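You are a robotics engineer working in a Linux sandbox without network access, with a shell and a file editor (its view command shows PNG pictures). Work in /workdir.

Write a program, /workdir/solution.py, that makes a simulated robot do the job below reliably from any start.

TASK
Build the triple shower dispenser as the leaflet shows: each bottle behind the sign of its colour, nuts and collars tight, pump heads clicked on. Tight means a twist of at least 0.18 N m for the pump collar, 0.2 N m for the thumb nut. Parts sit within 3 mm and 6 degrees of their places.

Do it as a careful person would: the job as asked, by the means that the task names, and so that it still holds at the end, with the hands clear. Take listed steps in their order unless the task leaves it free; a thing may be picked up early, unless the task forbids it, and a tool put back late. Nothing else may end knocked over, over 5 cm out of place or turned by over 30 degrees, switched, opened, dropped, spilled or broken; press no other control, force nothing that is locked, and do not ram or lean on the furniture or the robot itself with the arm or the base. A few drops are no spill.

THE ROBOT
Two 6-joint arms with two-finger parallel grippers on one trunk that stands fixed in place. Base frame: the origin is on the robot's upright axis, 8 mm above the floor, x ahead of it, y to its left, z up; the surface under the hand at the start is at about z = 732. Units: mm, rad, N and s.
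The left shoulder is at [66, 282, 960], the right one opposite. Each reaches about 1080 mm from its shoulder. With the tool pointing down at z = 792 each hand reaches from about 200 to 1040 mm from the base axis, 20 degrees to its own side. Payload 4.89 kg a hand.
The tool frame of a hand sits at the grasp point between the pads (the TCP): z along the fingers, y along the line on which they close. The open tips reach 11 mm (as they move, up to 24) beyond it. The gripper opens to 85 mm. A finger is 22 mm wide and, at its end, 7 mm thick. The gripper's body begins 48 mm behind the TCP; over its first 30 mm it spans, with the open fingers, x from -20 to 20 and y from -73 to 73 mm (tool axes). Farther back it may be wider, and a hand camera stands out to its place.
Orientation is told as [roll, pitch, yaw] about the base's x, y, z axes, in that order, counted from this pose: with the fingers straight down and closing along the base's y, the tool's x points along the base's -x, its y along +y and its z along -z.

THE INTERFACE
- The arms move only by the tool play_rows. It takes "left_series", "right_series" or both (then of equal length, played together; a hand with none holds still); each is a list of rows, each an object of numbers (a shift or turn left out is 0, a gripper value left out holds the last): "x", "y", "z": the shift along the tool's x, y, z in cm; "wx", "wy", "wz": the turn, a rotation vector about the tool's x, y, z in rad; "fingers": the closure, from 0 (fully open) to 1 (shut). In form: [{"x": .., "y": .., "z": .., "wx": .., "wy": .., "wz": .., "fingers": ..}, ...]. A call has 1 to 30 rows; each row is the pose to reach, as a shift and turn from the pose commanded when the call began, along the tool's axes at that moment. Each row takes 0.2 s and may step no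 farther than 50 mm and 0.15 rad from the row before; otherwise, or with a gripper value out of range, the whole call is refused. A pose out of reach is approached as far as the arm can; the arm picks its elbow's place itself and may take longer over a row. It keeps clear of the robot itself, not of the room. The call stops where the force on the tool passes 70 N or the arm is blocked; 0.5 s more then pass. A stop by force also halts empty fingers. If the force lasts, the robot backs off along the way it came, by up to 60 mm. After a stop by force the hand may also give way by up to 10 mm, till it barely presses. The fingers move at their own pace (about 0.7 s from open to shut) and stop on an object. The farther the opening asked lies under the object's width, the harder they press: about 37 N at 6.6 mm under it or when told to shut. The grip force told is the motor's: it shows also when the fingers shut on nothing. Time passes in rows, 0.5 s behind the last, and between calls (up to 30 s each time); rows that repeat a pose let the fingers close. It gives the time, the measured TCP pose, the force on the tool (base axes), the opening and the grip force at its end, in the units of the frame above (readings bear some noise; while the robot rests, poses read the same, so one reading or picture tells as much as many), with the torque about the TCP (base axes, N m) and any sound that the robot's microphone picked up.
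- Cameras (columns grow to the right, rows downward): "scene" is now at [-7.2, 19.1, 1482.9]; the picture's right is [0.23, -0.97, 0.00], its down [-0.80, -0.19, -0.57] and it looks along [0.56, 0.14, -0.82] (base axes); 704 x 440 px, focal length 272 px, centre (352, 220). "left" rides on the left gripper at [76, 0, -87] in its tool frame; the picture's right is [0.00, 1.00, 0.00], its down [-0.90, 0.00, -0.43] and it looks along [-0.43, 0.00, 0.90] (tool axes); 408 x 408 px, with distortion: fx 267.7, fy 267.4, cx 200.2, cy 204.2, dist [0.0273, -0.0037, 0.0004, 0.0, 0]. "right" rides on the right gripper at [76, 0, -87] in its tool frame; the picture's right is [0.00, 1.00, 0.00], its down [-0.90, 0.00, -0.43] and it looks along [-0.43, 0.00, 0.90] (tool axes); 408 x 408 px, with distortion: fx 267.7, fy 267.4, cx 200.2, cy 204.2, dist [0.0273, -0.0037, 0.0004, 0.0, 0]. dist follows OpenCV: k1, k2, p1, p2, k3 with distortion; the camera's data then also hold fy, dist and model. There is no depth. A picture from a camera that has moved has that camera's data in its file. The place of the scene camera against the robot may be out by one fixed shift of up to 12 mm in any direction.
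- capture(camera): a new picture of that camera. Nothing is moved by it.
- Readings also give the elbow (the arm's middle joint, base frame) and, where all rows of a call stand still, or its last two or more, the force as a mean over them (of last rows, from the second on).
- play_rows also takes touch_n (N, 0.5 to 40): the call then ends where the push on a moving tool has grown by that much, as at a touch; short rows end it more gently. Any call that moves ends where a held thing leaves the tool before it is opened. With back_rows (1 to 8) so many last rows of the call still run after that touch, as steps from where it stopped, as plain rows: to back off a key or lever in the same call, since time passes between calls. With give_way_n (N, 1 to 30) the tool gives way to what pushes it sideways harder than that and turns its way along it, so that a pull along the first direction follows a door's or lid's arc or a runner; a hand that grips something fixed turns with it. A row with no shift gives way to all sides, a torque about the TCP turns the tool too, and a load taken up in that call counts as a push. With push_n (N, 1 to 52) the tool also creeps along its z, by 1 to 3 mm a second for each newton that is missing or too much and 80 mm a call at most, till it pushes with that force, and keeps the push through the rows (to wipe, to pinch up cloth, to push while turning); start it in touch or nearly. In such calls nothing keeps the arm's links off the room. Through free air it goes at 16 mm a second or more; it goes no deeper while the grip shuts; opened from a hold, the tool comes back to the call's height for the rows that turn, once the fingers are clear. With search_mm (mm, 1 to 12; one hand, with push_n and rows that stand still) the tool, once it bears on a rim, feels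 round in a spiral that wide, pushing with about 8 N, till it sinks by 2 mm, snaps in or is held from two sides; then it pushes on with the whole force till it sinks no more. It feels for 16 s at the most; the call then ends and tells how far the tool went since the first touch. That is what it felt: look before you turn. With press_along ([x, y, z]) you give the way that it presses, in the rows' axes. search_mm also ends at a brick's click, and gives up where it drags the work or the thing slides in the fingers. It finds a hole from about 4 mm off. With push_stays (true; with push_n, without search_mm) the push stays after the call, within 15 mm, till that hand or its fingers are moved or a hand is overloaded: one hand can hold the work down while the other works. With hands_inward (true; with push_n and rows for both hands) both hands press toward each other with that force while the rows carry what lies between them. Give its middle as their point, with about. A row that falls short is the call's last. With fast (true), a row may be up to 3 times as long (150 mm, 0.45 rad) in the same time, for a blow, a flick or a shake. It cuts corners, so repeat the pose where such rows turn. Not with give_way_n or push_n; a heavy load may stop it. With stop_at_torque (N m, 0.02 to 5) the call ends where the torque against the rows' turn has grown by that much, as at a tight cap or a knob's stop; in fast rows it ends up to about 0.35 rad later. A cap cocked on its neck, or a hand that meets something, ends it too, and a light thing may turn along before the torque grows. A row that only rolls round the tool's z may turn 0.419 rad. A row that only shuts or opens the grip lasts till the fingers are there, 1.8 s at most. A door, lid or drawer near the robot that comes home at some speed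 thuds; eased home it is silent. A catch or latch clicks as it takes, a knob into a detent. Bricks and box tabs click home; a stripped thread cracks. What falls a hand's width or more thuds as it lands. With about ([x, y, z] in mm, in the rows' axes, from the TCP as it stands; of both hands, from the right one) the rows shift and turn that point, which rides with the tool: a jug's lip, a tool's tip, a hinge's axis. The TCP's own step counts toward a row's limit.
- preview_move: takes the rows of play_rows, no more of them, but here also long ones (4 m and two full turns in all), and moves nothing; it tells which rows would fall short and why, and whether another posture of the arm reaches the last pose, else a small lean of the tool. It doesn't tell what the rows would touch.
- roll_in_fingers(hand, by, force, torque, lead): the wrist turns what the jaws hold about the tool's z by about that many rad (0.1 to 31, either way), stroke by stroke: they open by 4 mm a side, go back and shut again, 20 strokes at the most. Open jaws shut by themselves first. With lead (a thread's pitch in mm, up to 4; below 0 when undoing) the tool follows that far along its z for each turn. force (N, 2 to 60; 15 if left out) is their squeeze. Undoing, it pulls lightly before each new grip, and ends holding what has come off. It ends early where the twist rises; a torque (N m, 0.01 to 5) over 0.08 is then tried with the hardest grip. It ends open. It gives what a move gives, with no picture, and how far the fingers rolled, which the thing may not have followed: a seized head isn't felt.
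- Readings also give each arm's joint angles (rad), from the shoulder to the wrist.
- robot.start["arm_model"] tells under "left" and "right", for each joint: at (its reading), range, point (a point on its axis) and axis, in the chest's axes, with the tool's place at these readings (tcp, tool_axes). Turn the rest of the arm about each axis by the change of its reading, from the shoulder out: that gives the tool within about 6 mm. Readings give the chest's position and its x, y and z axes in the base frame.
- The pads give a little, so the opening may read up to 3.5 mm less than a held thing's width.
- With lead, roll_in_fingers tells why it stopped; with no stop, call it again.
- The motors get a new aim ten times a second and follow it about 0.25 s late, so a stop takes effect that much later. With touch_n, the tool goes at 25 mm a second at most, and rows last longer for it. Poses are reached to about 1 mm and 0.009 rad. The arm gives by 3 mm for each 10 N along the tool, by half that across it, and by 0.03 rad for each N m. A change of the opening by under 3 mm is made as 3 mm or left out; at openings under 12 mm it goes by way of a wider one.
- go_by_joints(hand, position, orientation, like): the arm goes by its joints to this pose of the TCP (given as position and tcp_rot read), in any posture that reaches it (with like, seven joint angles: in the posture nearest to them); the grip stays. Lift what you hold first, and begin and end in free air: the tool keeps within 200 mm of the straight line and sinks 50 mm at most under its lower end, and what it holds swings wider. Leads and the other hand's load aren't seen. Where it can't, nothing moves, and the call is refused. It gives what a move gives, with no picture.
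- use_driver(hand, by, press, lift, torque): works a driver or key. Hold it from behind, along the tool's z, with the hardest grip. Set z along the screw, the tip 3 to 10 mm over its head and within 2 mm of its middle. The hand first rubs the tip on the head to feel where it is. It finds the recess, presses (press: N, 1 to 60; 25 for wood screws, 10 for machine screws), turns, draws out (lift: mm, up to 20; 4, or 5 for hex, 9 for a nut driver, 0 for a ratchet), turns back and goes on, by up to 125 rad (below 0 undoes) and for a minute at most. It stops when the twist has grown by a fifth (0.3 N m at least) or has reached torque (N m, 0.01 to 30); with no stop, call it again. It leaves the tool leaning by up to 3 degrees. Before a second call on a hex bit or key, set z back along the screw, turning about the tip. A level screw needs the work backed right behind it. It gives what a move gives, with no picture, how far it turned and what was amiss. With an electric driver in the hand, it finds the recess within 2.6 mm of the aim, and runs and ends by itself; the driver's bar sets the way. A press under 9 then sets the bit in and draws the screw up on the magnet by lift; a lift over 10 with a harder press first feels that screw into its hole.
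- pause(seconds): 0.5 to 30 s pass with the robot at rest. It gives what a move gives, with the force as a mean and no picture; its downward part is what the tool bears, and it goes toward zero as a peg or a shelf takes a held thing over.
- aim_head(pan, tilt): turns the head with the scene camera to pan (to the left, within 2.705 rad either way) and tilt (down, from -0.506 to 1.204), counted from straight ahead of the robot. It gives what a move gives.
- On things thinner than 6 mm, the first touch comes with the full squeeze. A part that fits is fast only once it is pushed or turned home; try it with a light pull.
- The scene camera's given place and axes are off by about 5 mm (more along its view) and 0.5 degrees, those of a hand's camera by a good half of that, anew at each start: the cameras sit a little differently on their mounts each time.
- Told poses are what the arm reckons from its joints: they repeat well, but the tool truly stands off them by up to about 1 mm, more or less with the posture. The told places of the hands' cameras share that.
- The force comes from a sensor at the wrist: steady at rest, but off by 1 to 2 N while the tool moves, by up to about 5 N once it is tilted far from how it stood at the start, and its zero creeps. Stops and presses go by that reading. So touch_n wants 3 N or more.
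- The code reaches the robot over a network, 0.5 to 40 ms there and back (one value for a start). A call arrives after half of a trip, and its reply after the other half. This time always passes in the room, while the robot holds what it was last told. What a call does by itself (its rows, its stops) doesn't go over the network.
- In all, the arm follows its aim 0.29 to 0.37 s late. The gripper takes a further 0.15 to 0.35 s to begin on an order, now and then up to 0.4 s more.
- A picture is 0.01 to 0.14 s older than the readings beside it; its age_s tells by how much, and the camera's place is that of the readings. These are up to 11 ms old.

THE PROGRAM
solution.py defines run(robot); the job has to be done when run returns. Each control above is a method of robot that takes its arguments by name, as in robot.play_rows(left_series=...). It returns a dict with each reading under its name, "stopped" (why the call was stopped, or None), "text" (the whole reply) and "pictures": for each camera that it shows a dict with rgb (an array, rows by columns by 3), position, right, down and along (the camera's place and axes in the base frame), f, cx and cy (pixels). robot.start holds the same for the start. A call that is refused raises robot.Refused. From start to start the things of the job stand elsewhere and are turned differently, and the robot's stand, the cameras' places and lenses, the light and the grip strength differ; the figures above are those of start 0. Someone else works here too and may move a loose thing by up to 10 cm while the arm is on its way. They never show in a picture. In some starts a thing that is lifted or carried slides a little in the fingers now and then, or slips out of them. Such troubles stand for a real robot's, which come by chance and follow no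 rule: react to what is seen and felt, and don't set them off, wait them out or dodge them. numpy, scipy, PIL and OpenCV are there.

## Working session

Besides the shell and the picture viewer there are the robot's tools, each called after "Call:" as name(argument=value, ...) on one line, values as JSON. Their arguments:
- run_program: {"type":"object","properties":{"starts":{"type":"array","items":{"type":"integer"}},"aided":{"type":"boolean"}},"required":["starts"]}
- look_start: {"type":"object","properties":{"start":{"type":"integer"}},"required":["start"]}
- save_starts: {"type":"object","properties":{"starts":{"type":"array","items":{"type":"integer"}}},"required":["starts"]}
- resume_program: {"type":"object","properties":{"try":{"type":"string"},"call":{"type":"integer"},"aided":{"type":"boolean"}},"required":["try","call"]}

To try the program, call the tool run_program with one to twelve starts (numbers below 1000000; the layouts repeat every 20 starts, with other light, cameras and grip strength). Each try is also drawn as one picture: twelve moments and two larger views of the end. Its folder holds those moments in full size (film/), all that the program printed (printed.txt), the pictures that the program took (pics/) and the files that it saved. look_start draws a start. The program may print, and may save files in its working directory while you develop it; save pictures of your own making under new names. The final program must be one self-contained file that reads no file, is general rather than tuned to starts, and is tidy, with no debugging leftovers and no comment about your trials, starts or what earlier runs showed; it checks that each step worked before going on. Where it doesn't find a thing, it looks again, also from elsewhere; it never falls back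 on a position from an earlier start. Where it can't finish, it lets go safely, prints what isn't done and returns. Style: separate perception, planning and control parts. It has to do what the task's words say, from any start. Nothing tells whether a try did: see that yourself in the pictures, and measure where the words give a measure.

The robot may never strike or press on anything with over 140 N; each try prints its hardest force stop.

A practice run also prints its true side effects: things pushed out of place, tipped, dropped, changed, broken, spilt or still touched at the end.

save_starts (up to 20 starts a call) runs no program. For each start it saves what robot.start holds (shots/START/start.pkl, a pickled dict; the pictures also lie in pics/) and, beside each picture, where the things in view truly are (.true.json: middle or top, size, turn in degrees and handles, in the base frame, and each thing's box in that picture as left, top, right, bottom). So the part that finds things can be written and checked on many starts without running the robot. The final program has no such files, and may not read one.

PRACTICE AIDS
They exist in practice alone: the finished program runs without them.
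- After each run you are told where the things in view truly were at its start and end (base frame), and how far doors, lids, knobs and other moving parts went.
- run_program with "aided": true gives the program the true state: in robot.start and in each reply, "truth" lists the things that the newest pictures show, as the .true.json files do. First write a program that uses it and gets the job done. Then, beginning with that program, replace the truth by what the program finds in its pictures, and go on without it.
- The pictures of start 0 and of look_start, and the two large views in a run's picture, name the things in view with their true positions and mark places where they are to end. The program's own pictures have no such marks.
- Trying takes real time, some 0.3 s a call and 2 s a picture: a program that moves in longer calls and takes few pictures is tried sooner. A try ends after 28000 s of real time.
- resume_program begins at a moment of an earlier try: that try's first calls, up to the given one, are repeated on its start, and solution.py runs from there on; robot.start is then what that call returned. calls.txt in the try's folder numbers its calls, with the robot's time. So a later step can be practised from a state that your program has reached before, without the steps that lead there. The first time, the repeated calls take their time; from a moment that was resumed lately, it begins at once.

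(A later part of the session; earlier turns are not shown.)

```bash
cd /workdir && ls -la src dev && wc -l src/*.py && cat dev/build.sh && cat dev/hook.py
```

```text
dev:
total 112
drwxr-xr-x 2 agent agent 4096 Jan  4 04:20 .
drwxr-xr-x 9 agent agent 4096 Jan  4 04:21 ..
-rw-r--r-- 1 agent agent 2357 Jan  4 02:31 base0.py
-rwxr-xr-x 1 agent agent  215 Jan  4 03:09 build.sh
-rw-r--r-- 1 agent agent  949 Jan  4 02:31 e1.py
-rw-r--r-- 1 agent agent  906 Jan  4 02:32 e2.py
-rw-r--r-- 1 agent agent 1427 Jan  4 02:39 e3.py
-rw-r--r-- 1 agent agent 2811 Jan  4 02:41 e4.py
-rw-r--r-- 1 agent agent  671 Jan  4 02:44 e5.py
-rw-r--r-- 1 agent agent 1360 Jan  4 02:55 e6.py
-rw-r--r-- 1 agent agent  826 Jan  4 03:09 e7.py
-rw-r--r-- 1 agent agent 5624 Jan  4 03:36 e8.py
-rw-r--r-- 1 agent agent 2237 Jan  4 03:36 e8a.py
-rw-r--r-- 1 agent agent 1017 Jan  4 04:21 e9.py
-rw-r--r-- 1 agent agent  705 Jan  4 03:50 ed.py
-rw-r--r-- 1 agent agent 4809 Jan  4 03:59 hook.py
-rw-r--r-- 1 agent agent 2380 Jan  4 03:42 lib.py
-rw-r--r-- 1 agent agent 4851 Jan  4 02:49 meas.py
-rw-r--r-- 1 agent agent  834 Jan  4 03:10 mkstate.py
-rw-r--r-- 1 agent agent  962 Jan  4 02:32 mont.py
-rw-r--r-- 1 agent agent  988 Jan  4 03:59 show.py
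-rw-r--r-- 1 agent agent 1049 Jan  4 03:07 tcal.py
-rw-r--r-- 1 agent agent 1176 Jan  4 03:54 tdet.py
-rw-r--r-- 1 agent agent 1047 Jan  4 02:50 tmpmodel.py
-rw-r--r-- 1 agent agent 1743 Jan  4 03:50 tplan.py

src:
total 108
drwxr-xr-x 2 agent agent  4096 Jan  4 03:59 .
drwxr-xr-x 9 agent agent  4096 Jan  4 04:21 ..
-rw-r--r-- 1 agent agent  6616 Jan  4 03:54 10_geometry.py
-rw-r--r-- 1 agent agent  8269 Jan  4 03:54 20_models.py
-rw-r--r-- 1 agent agent  9823 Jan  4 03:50 30_vision.py
-rw-r--r-- 1 agent agent 10201 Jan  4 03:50 40_search.py
-rw-r--r-- 1 agent agent  6910 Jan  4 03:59 45_find.py
-rw-r--r-- 1 agent agent  4828 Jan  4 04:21 50_reach.py
-rw-r--r-- 1 agent agent 13108 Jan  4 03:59 60_plan.py
-rw-r--r-- 1 agent agent  5215 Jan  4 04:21 70_arm.py
-rw-r--r-- 1 agent agent 14174 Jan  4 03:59 80_job.py
  168 src/10_geometry.py
  166 src/20_models.py
  199 src/30_vision.py
  170 src/40_search.py
  120 src/45_find.py
   91 src/50_reach.py
  257 src/60_plan.py
  120 src/70_arm.py
  317 src/80_job.py
 1608 total
#!/bin/bash
# usage: dev/build.sh [extra dev files]  -> solution.py
cd /workdir; cat src/*.py "$@" > solution.py; python3 -m pyflakes solution.py 2>/dev/null || python3 -m py_compile solution.py; rm -rf __pycache__


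# ---------------- dev hooks
import pickle,time,traceback,sys
np.set_printoptions(suppress=True,precision=1,linewidth=200)
class D: log=[]; tr=open('trace.txt','w'); b=None; calls=0; t0=time.time(); truth={}; stack=[]; t=0; focus=None
def T(*a): print(*a,file=D.tr,flush=True)
def dd(a,b):
    m,s=difference(a,b); return '%s %s'%(m,np.degrees(s))
def snap(): return [(t.kind,t.frame.copy(),t.scale,t.colour) for t in ([D.focus] if D.focus else [])+[t for t in (D.b.scene.things if D.b and D.b.scene else []) if t is not D.focus]]
def wrap_(cls,name,before=None,after=None):
    if not hasattr(cls,name): return
    f=getattr(cls,name)
    def g(*a,**k):
        c=before(*a,**k) if before else None
        if cls is Builder: D.stack.append(name)
        try: r=f(*a,**k)
        except Exception as e:
            if not getattr(e,'told',0): e.told=1; T('  !! %s in %s [view %d call %d]'%(str(e)[:200],name,len(D.log),D.calls))
            raise
        finally:
            if cls is Builder: D.stack.pop()
        if after: after(c,r,*a,**k)
        return r
    setattr(cls,name,g)
def _read(c,r,s,reply):
    D.calls+=1; D.t=reply['t']; s.reply=reply
    if s.heard or (s.stopped and "row's line" not in s.stopped): T('    ~',s.stopped[:120],'| heard',s.heard,'open',s.opening,s.told[:3,3],s.force)
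wrap_(Arm,'read',after=_read)
def _look(c,v,s):
    D.calls+=1; d=dict(v.__dict__); d['rgb']=cv2.imencode('.jpg',v.rgb.astype(np.uint8),[1,96,cv2.IMWRITE_JPEG_SAMPLING_FACTOR,0x111111])[1]; d['clear']=None
    d['calibration']=s.side; d['tag']=([x for x in D.stack if x not in('travel',)] or ['?'])[-1]; D.log.append((d,snap()))
wrap_(Arm,'look',after=_look)
wrap_(Arm,'roll',lambda s,*a,**k:s.tool,lambda c,r,s,*a,**k:T('    roll',a[0],s.reply.get('fingers rolled'),s.reply.get('strokes'),dd(c,s.tool)))
wrap_(Arm,'push_down',lambda s,*a,**k:s.tool,lambda c,r,s,*a,**k:T('    push',a,k,dd(c,s.tool),s.force,s.reply['text'].split('head pan')[-1][22:200].replace('\n',' ')))
def _do(s,step): D.b=s; T('==',step,'view',len(D.log),'call',D.calls,'t %.0f real %.0f'%(D.t,time.time()-D.t0))
wrap_(Builder,'do',_do)
for n in 'explore find sight insert screw press travel recover set_down withdraw bring_stand hand_over side_view'.split(): wrap_(Builder,n)
def _pick(s,part,m):
    D.focus=part; T('  pick',m.arm.side,'at',part.position-[0,0,s.scene.level],'up %.0f'%np.degrees(np.arccos(part.frame[2,2].clip(-1,1))),'cost',m.grasp.cost,'tilt %.0f'%np.degrees(np.arccos(-m.grasp.frame[2,2].clip(-1,1))),'lift',m.lift,'' if m.final else 'RELAY')
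wrap_(Builder,'pick',_pick,lambda c,r,s,part,m:T('    held %.1f/%.1f'%(m.arm.opening,m.grasp.width)))
def _sight(s,part,*a): return part.frame,len(D.log)
def _sighted(c,r,s,part,*a): T('    sight',dd(c[0],part.frame),'like',*['%.2f'%x for x in D.like[-2:]])
wrap_(Builder,'sight',_sight,_sighted)
_lk=likeness; D.like=[]
def likeness(*a): r=_lk(*a); D.like=D.like[-3:]+[r]; return r
_ft=fit
def fit(t,*a,**k): D.f0=t.frame; D.q=_ft(t,*a,**k); D.f1=t.frame; D.ft=t; return D.q
_se=search
def search(w,*a,**k):
    r=_se(w,*a,**k)
    if D.b and D.b.scene: T('    search',w,[('%.2f'%q,t.position-[0,0,D.b.scene.level],int(np.degrees(np.arccos(t.frame[2,2].clip(-1,1))))) for q,t in r])
    return r
def _hold(c,r,s,arm,*a):
    R=arm.tool[:3,:3]; m=inverse(arm.tool)@D.f1@inverse(c); T('    hold %.2f'%D.q,m[:3,3],np.degrees(difference(np.eye(4),m)[1]),'' if arm.hold is c else 'SLID')
wrap_(Builder,'check_hold',lambda s,arm,*a:arm.hold,_hold)
wrap_(Builder,'track_stand',lambda s,*a:s.scene.stand.frame,lambda c,r,s,*a:T('    stand %.2f'%D.q,dd(c,s.scene.stand.frame)))
wrap_(Builder,'lower',after=lambda c,r,s,arm,goal,*a:T('    lower',r,dd(goal,arm.load.frame),arm.force))
_ver=Builder.verify
def verify(s,arm,step,part):
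    try: return _ver(s,arm,step,part)
    finally: T('    verify %.2f'%D.like[-1],dd(step.goal_near(s.scene,part.frame),part.frame))
Builder.verify=verify; wrap_(Builder,'verify')
def judge(robot):
    b=D.b; st=b.scene.stand; arm=min(b.arms,key=lambda a:length(a.reach.base-st.position)); TT=[]
    for yaw in (-0.9,0.6):
        b.go(arm,plan_view(b.scene,arm.reach,st.to_base([0,0,90]),330,yaw,0.6)); D.focus=None; arm.look()
        for t in robot.capture(camera=arm.side).get('truth',[]):
            if not any(u['name']==t['name'] and length(np.subtract(u['centre'],t['centre']))<5 for u in TT): TT.append(t)
    b.park(arm); pickle.dump(TT,open('truth.pkl','wb'))
_run=run
def run(robot):
    try:
        _run(robot)
        if 'truth' in robot.start: judge(robot)
    except Exception: T(traceback.format_exc()); print(traceback.format_exc()[-600:])
    T('END t %.0f real %.0f calls %d'%(D.t,time.time()-D.t0,D.calls))
    pickle.dump((D.log,{a.side:vars(a.calibration) for a in D.b.arms} if D.b else None),open('log.pkl','wb'))
```

```bash
cd /workdir && cat src/00* src/10_geometry.py src/20_models.py
```

```text
import copy
import functools
import itertools

import cv2
import numpy as np
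from scipy.spatial import ConvexHull
from scipy.spatial.transform import Rotation

# =============================================================================
# GEOMETRY: poses are 4 x 4 matrices, lengths are in mm
# =============================================================================
PI = np.pi
UP = np.array([0.0, 0.0, 1.0])
SIDES = ("left", "right")


def pose(position=(0, 0, 0), axes=None):
    frame = np.eye(4)
    frame[:3, 3] = position
    if axes is not None:
        frame[:3, :3] = axes
    return frame


def shift(x=0.0, y=0.0, z=0.0):
    return pose((x, y, z))


def raised(frame, height):
    return shift(z=height) @ frame


def turn(axis, angle):
    """A turn about the x (0), y (1) or z (2) axis."""
    frame = np.eye(4)
    i, j = (axis + 1) % 3, (axis + 2) % 3
    frame[i, i] = frame[j, j] = np.cos(angle)
    frame[j, i], frame[i, j] = np.sin(angle), -np.sin(angle)
    return frame


def inverse(frame):
    return pose(-frame[:3, :3].T @ frame[:3, 3], frame[:3, :3].T)


def apply(frame, points):
    return np.asarray(points, float) @ frame[:3, :3].T + frame[:3, 3]


def nudged(frame, move=(0, 0, 0), spin=(0, 0, 0), about=None):
    """The frame after a shift and a turn (about its origin or a point) in base axes."""
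    axes = Rotation.from_rotvec(spin).as_matrix()
    about = frame[:3, 3] if about is None else np.asarray(about, float)
    return pose(about + axes @ (frame[:3, 3] - about) + move, axes @ frame[:3, :3])


def difference(start, end):
    """The shift and the rotation vector, in base axes, that lead from one frame to another."""
    return end[:3, 3] - start[:3, 3], Rotation.from_matrix(end[:3, :3] @ start[:3, :3].T).as_rotvec()


def length(vector):
    return np.linalg.norm(vector, axis=-1)


def dot(a, b):
    return (a * b).sum(-1)


def unit(vector):
    return vector / np.maximum(length(vector), 1e-9)[..., None]


def wrap(angle):
    return (angle + PI) % (2 * PI) - PI


def bearing(vector):
    return np.arctan2(vector[..., 1], vector[..., 0])


def ring(radius, z, x=0.0, y=0.0, count=28):
    angles = np.arange(count) * 2 * PI / count
    return np.column_stack([x + radius * np.cos(angles), y + radius * np.sin(angles), np.full(count, z, float)])


def rectangle(half_x, half_y, z, x=0.0, y=0.0, rounding=0.0):
    points = []
    for quarter, (sx, sy) in enumerate(((1, 1), (-1, 1), (-1, -1), (1, -1))):
        for angle in (quarter + np.linspace(0, 1, 5 if rounding else 1)) * PI / 2:
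            points.append((x + sx * (half_x - rounding) + rounding * np.cos(angle),
                           y + sy * (half_y - rounding) + rounding * np.sin(angle), z))
    return np.array(points)


def block(half_x, half_y, low, high, x=0.0, y=0.0, rounding=0.0):
    return np.vstack([rectangle(half_x, half_y, z, x, y, rounding) for z in (low, high)])


def lathe(*profile, x=0.0, y=0.0):
    """The corners of an upright round body, from (radius, height) pairs."""
    return np.vstack([ring(radius, z, x, y) for radius, z in profile])


def rod(start, end, radius):
    start, end = np.array(start, float), np.array(end, float)
    axes = Rotation.align_vectors([unit(end - start)], [UP])[0].as_matrix()
    return np.vstack([ring(radius, 0, count=16) @ axes.T + point for point in (start, end)])


class Shape:
    """A union of convex solids, with sample points on every edge that a camera could see.

    Marks are closed lines on level faces, such as the rims of holes, each with the sign of its face's normal.
    """

    def __init__(self, solids, marks=(), step=2.0):
        self.solids = solids
        self.corners = np.vstack(solids)
        self.middle = (self.corners.min(0) + self.corners.max(0)) / 2
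        self.half = np.ptp(self.corners, axis=0) / 2
        self.radius = length(self.corners - self.middle).max()
        planes, edges = [], []
        for index, corners in enumerate(solids):
            hull = ConvexHull(corners)
            planes.append(np.unique(hull.equations.round(5), axis=0))
            normals = hull.equations[:, :3]
            for face, corner in itertools.product(range(len(normals)), range(3)):
                other = hull.neighbors[face, corner]
                if other > face and normals[face] @ normals[other] < 0.99999:
                    start, end = corners[np.delete(hull.simplices[face], corner)]
                    edges.append((start, end, normals[face], normals[other], index))
        for line, sign in marks:
            edges += [(start, end, sign * UP, sign * UP, -1) for start, end in zip(line, np.roll(line, 1, 0))]
        self.planes = np.vstack(planes).astype(np.float32)
        self.first_plane = np.cumsum([0] + [len(p) for p in planes[:-1]])
        rows = []
        for start, end, normal_a, normal_b, index in edges:
            size = length(end - start)
            count = max(1, round(size / step))
            rows += [np.r_[start + (end - start) * (i + 0.5) / count, (end - start) / size, normal_a, normal_b,
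                           size / count, index] for i in range(count)]
        rows = np.array(rows)
        inside = self.depths(rows[:, :3]) < 0.02
        inside[np.arange(len(rows)), rows[:, 13].astype(int)] = False
        rows = rows[~inside.any(1) | (rows[:, 13] < 0)]
        self.points, self.tangents, self.normal_a, self.normal_b = np.split(rows[:, :12], 4, axis=1)
        self.sizes, self.owner = rows[:, 12], rows[:, 13].astype(int)
        self.sharp = ((self.normal_a * self.normal_b).sum(1) < 0.45) | (self.owner < 0)
        points = np.vstack([self.corners, self.points] + [corners.mean(0) for corners in solids])
        self.sparse = points[np.unique((points / 4).round(), axis=0, return_index=True)[1]]

    def depths(self, points):
        """How far each point lies outside each solid (below zero: inside)."""
        return np.maximum.reduceat(points @ self.planes[:, :3].T + self.planes[:, 3], self.first_plane, axis=1)

    def hides(self, eye, points, margin=-0.05):
        """Whether the shape, grown by the margin, stands between the eye and each point."""
        at_eye = (self.planes[:, :3] @ eye + self.planes[:, 3] - margin).astype(np.float32)
        slope = (points - eye).astype(np.float32) @ self.planes[:, :3].T
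        slope[slope == 0] = 1e-9
        crossing = -at_eye / slope
        enters = np.maximum.reduceat(np.where(slope < 0, crossing, 0), self.first_plane, axis=1)
        leaves = np.minimum.reduceat(np.where(slope > 0, crossing, 1), self.first_plane, axis=1)
        return (enters < leaves).any(1)


# =============================================================================
# MODELS: the kit's parts at their nominal size (the true size is measured), and the gripper
# =============================================================================
# The stand's frame lies on the table under its middle; its front, with the signs, is toward -y.
PLATE, PITCH, ROW_Y, TRAY_Y, SIGN_Y = 10.0, 66.0, 34.0, -26.2, -62.0
POST_X, POST_SHOULDER, POST_TOP = 122.0, 103.0, 123.5
FENCE_TOP, SLOT_TOP, POCKET_TOP = 11.5, 18.2, 33.1
BOTTLE_TOP, BAR_TOP, FLANGE, INSERT_TOP = 118.0, 5.0, 100.7, 134.0
COLOUR_ORDER = ("blue", "yellow", "green")


def stand_shape():
    solids = [block(140, 71.8, 0, 8.2), block(103.8, 18.8, 7, FENCE_TOP, y=TRAY_Y)]
    marks = [(rectangle(102.2, 17.3, FENCE_TOP, y=TRAY_Y), 1)]
    for x in (-PITCH, 0, PITCH):
        solids += [block(30, 30, 7, POCKET_TOP, x, ROW_Y), block(28.6, 5.6, 7, SLOT_TOP, x, SIGN_Y)]
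        marks += [(rectangle(26.7, 26.7, POCKET_TOP, x, ROW_Y), 1), (rectangle(26.1, 3.1, SLOT_TOP, x, SIGN_Y), 1)]
    for x in (-POST_X, POST_X):
        solids += [lathe((7.25, 7), (7.25, POST_SHOULDER), x=x, y=ROW_Y),
                   lathe((3.6, POST_SHOULDER - 1), (3.6, POST_TOP), x=x, y=ROW_Y)]
    return Shape(solids, marks, 3.0)


def bottle_shape():
    body = [rectangle(half, half, z, rounding=rounding) for half, z, rounding in
            ((22.5, 0, 5.8), (24.7, 2.2, 8), (24.7, 84, 8), (22.9, 87.1, 6.5), (19.5, 88.5, 2))]
    return Shape([np.vstack(body), lathe((12.3, 87), (12.3, BOTTLE_TOP - 0.2))], [(ring(9.2, BOTTLE_TOP - 0.2), 1)])


def bar_shape():
    holes = [(15.1, x) for x in (-PITCH, 0, PITCH)] + [(4.7, x) for x in (-POST_X, POST_X)]
    return Shape([block(137.9, 21.7, 0, BAR_TOP)],
                 [(ring(radius, z, x), sign) for radius, x in holes for z, sign in ((BAR_TOP, 1), (0, -1))])


SHAPES = {
    "stand": stand_shape(),
    "bottle": bottle_shape(),
    "bar": bar_shape(),
    "tray": Shape([np.vstack([rectangle(99.7, 15.9, 20, rounding=5), rectangle(99, 15, 0, rounding=5)])],
                  [(rectangle(96.9, 13.1, 20, rounding=2), 1)]),
    "sign": Shape([block(24.9, 2, 0, 28)], step=1.0),
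    "nut": Shape([lathe((13, 5), (13, 16)), lathe((8, 0), (8, 6))], [(ring(4.15, 16), 1), (ring(4.15, 0), -1)], 1.0),
    "collar": Shape([lathe((15.9, 0), (15.9, 17))], [(ring(7.85, 17), 1), (ring(13, 0), -1)], 1.0),
    "insert": Shape([lathe((12.05, FLANGE), (12.05, FLANGE + 2)), lathe((7.65, FLANGE + 1), (7.65, 116)),
                     lathe((3.95, 115), (3.95, INSERT_TOP)), lathe((2.3, 64), (7, 73), (7, FLANGE + 1)),
                     lathe((2.3, 0), (2.3, 65))], step=1.5),
    "head": Shape([lathe((11.8, 15.5), (11.8, 22.5), (10.8, 23.5)), lathe((9.2, 0), (9.2, 17)),
                   rod((0, -8, 18.4), (0, -46.4, 18.4), 3.1), rod((0, -44.9, 18.9), (0, -51, 11.6), 3.1)], step=1.0),
    "rack": Shape([block(89, 17, 97.7, 109.2), block(89, 32, 0, 5.8), block(4, 17, 5, 99, -85), block(4, 17, 5, 99, 85)]),
    "holder": Shape([block(100, 20, 0, 5.8), block(100, 3.2, 4, 15, y=5.9), block(100, 3.2, 4, 15, y=-5.9)]),
    "board": Shape([block(86, 32, 0, 10)]),
    "trestle": Shape([block(99, 6, 0, 5), block(5, 32, 0, 15, -99), block(5, 32, 0, 15, 99)]),
    "leaflet": Shape([np.vstack([rectangle(212, 2, 0), rectangle(212, 2, 272, y=140)])], step=8.0),
}

# In how many turns about its own axis a part looks the same.
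ANY_TURN = 24
SYMMETRY = {"tray": 2, "sign": 2, "bottle": 4, "bar": 2, "nut": ANY_TURN, "insert": ANY_TURN, "collar": ANY_TURN, "head": 1}
# The fixtures in which parts wait, with their places there.
SEATS = {"sign": ("holder", [(x + dx, 0, 5.5) for x in (-68, 0, 68) for dx in (-7, 0, 7)]),
         "insert": ("rack", [(x, 0, 8.5) for x in (-55, 0, 55)])}
NESTED = ({"sign", "holder"}, {"insert", "rack"}, {"head", "board"}, {"bar", "trestle"})
# How a part may rest: the direction of its own frame that points down, and the height of what bears it.
RESTS = {
    "tray": [(-UP, 0)],
    "sign": [(-UP, 5.5), ((0, 1, 0), 0)],
    "bottle": [(-UP, 0), ((1, 0, 0), 0)],
    "bar": [(-UP, 15.6), (-UP, 0)],
    "nut": [(-UP, 0), (UP, 0), ((1, 0, 0), 0)],
    "collar": [(-UP, 0), (UP, 0), ((1, 0, 0), 0)],
    "insert": [((1, 0, -0.097), 0)],
    "head": [(-UP, 10.4), ((0, -0.38, -1), 10), ((0, -0.38, -1), 0), (UP, 0), ((1, -0.2, -0.17), 0), ((-1, -0.2, -0.17), 0)],
}


class Thing:
    """A part or a fixture at its place."""

    def __init__(self, kind, frame, scale, colour=None, shape=None):
        self.kind, self.frame, self.scale, self.colour = kind, frame, scale, colour
        self.shape = shape or SHAPES[kind]

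    def __str__(self):
        return f"{self.colour} {self.kind}" if self.colour in COLOUR_ORDER else self.kind

    def at(self, frame):
        return Thing(self.kind, frame, self.scale, self.colour, self.shape)

    @property
    def position(self):
        return self.frame[:3, 3]

    @property
    def pivot(self):
        return self.to_base(self.shape.middle)

    @property
    def heights(self):
        """The heights of the lowest and the highest point."""
        heights = self.shape.corners @ self.frame[2, :3] * self.scale + self.frame[2, 3]
        return heights.min(), heights.max()

    def to_base(self, points):
        return apply(self.frame, np.asarray(points) * self.scale)

    def to_local(self, points):
        return apply(inverse(self.frame), points) / self.scale

    def place(self, x=0.0, y=0.0, z=0.0):
        """The frame at a point of the model."""
        return self.frame @ pose(np.array([x, y, z]) * self.scale)

    def resting(self, down, height):
        """The thing over the origin, with that direction of its own pointing down and its lowest point at the height."""
        thing = self.at(pose(axes=Rotation.align_vectors([-UP], [down])[0].as_matrix()))
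        return self.at(shift(*-thing.pivot[:2], height - thing.heights[0]) @ thing.frame)

    def distance_to(self, points, cap=20.0):
        """The least distance to the points (below zero: one lies inside), where it is less than the cap."""
        local = self.to_local(points)
        local = local[(abs(local - self.shape.middle) < self.shape.half + cap).all(1)]
        return min(cap, self.shape.depths(local).min() * self.scale) if len(local) else cap

    def gap(self, other, cap=20.0):
        beyond = np.maximum(abs(self.to_local(other.pivot) - self.shape.middle) - self.shape.half, 0)
        if length(beyond) * self.scale > other.shape.radius * other.scale + cap:
            return cap
        return min(a.distance_to(b.to_base(b.shape.sparse), cap) for a, b in ((self, other), (other, self)))

    def hides(self, eye, points):
        sight, to_middle = unit(points - eye), self.pivot - eye
        near = length(np.cross(sight, to_middle)) < self.shape.radius * self.scale
        if near.any():
            near[near] = self.shape.hides(self.to_local(eye), self.to_local((points - 1.5 * sight)[near]), 0.3)
        return near


def tip_depth(opening):
    """How far the finger tips reach beyond the TCP."""
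    return np.sqrt(57.2 ** 2 - (opening / 2 - 5.6) ** 2) - 32.7


def fingers_and_palm(opening):
    """Convex solids in the tool frame."""
    half, tip = opening / 2, tip_depth(opening)
    finger = [block(11, 3.7, tip - 37, tip, y=half + 3.7),
              block(7.5, 3, tip - 40, tip - 6, y=half + 10),
              np.vstack([block(19.5, 6, tip - 48, tip - 38, y=half + 7.3), block(19.5, 6, -82, -76, y=12.7)]),
              np.vstack([block(14, 12, tip - 56, tip - 43, y=half + 20),
                         block(14, 12, -74 - 0.4 * half, -62 - 0.4 * half, y=50 + 0.2 * half)])]
    palm = np.vstack([rectangle(15, 21, -48), rectangle(17, 42, -78)])
    return finger + [corners * (1, -1, 1) for corners in finger] + [palm]


@functools.cache
def hand_shape(opening):
    wrist = [block(17, 42, -101, -77), np.vstack([ring(42, z, count=12) for z in (-290, -100)])]
    camera = np.vstack([block(17, 16, -113, -83, x=76), block(4, 8, -124, -112, x=36)])
    return Shape(fingers_and_palm(opening) + wrist + [camera, block(12, 19, -118, -83, x=-41)], step=5.0)


def hand(tool, opening):
    return Thing("hand", tool, 1.0, shape=hand_shape(2 * round(opening / 2)))

cat: 'src/00*': No such file or directory
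```

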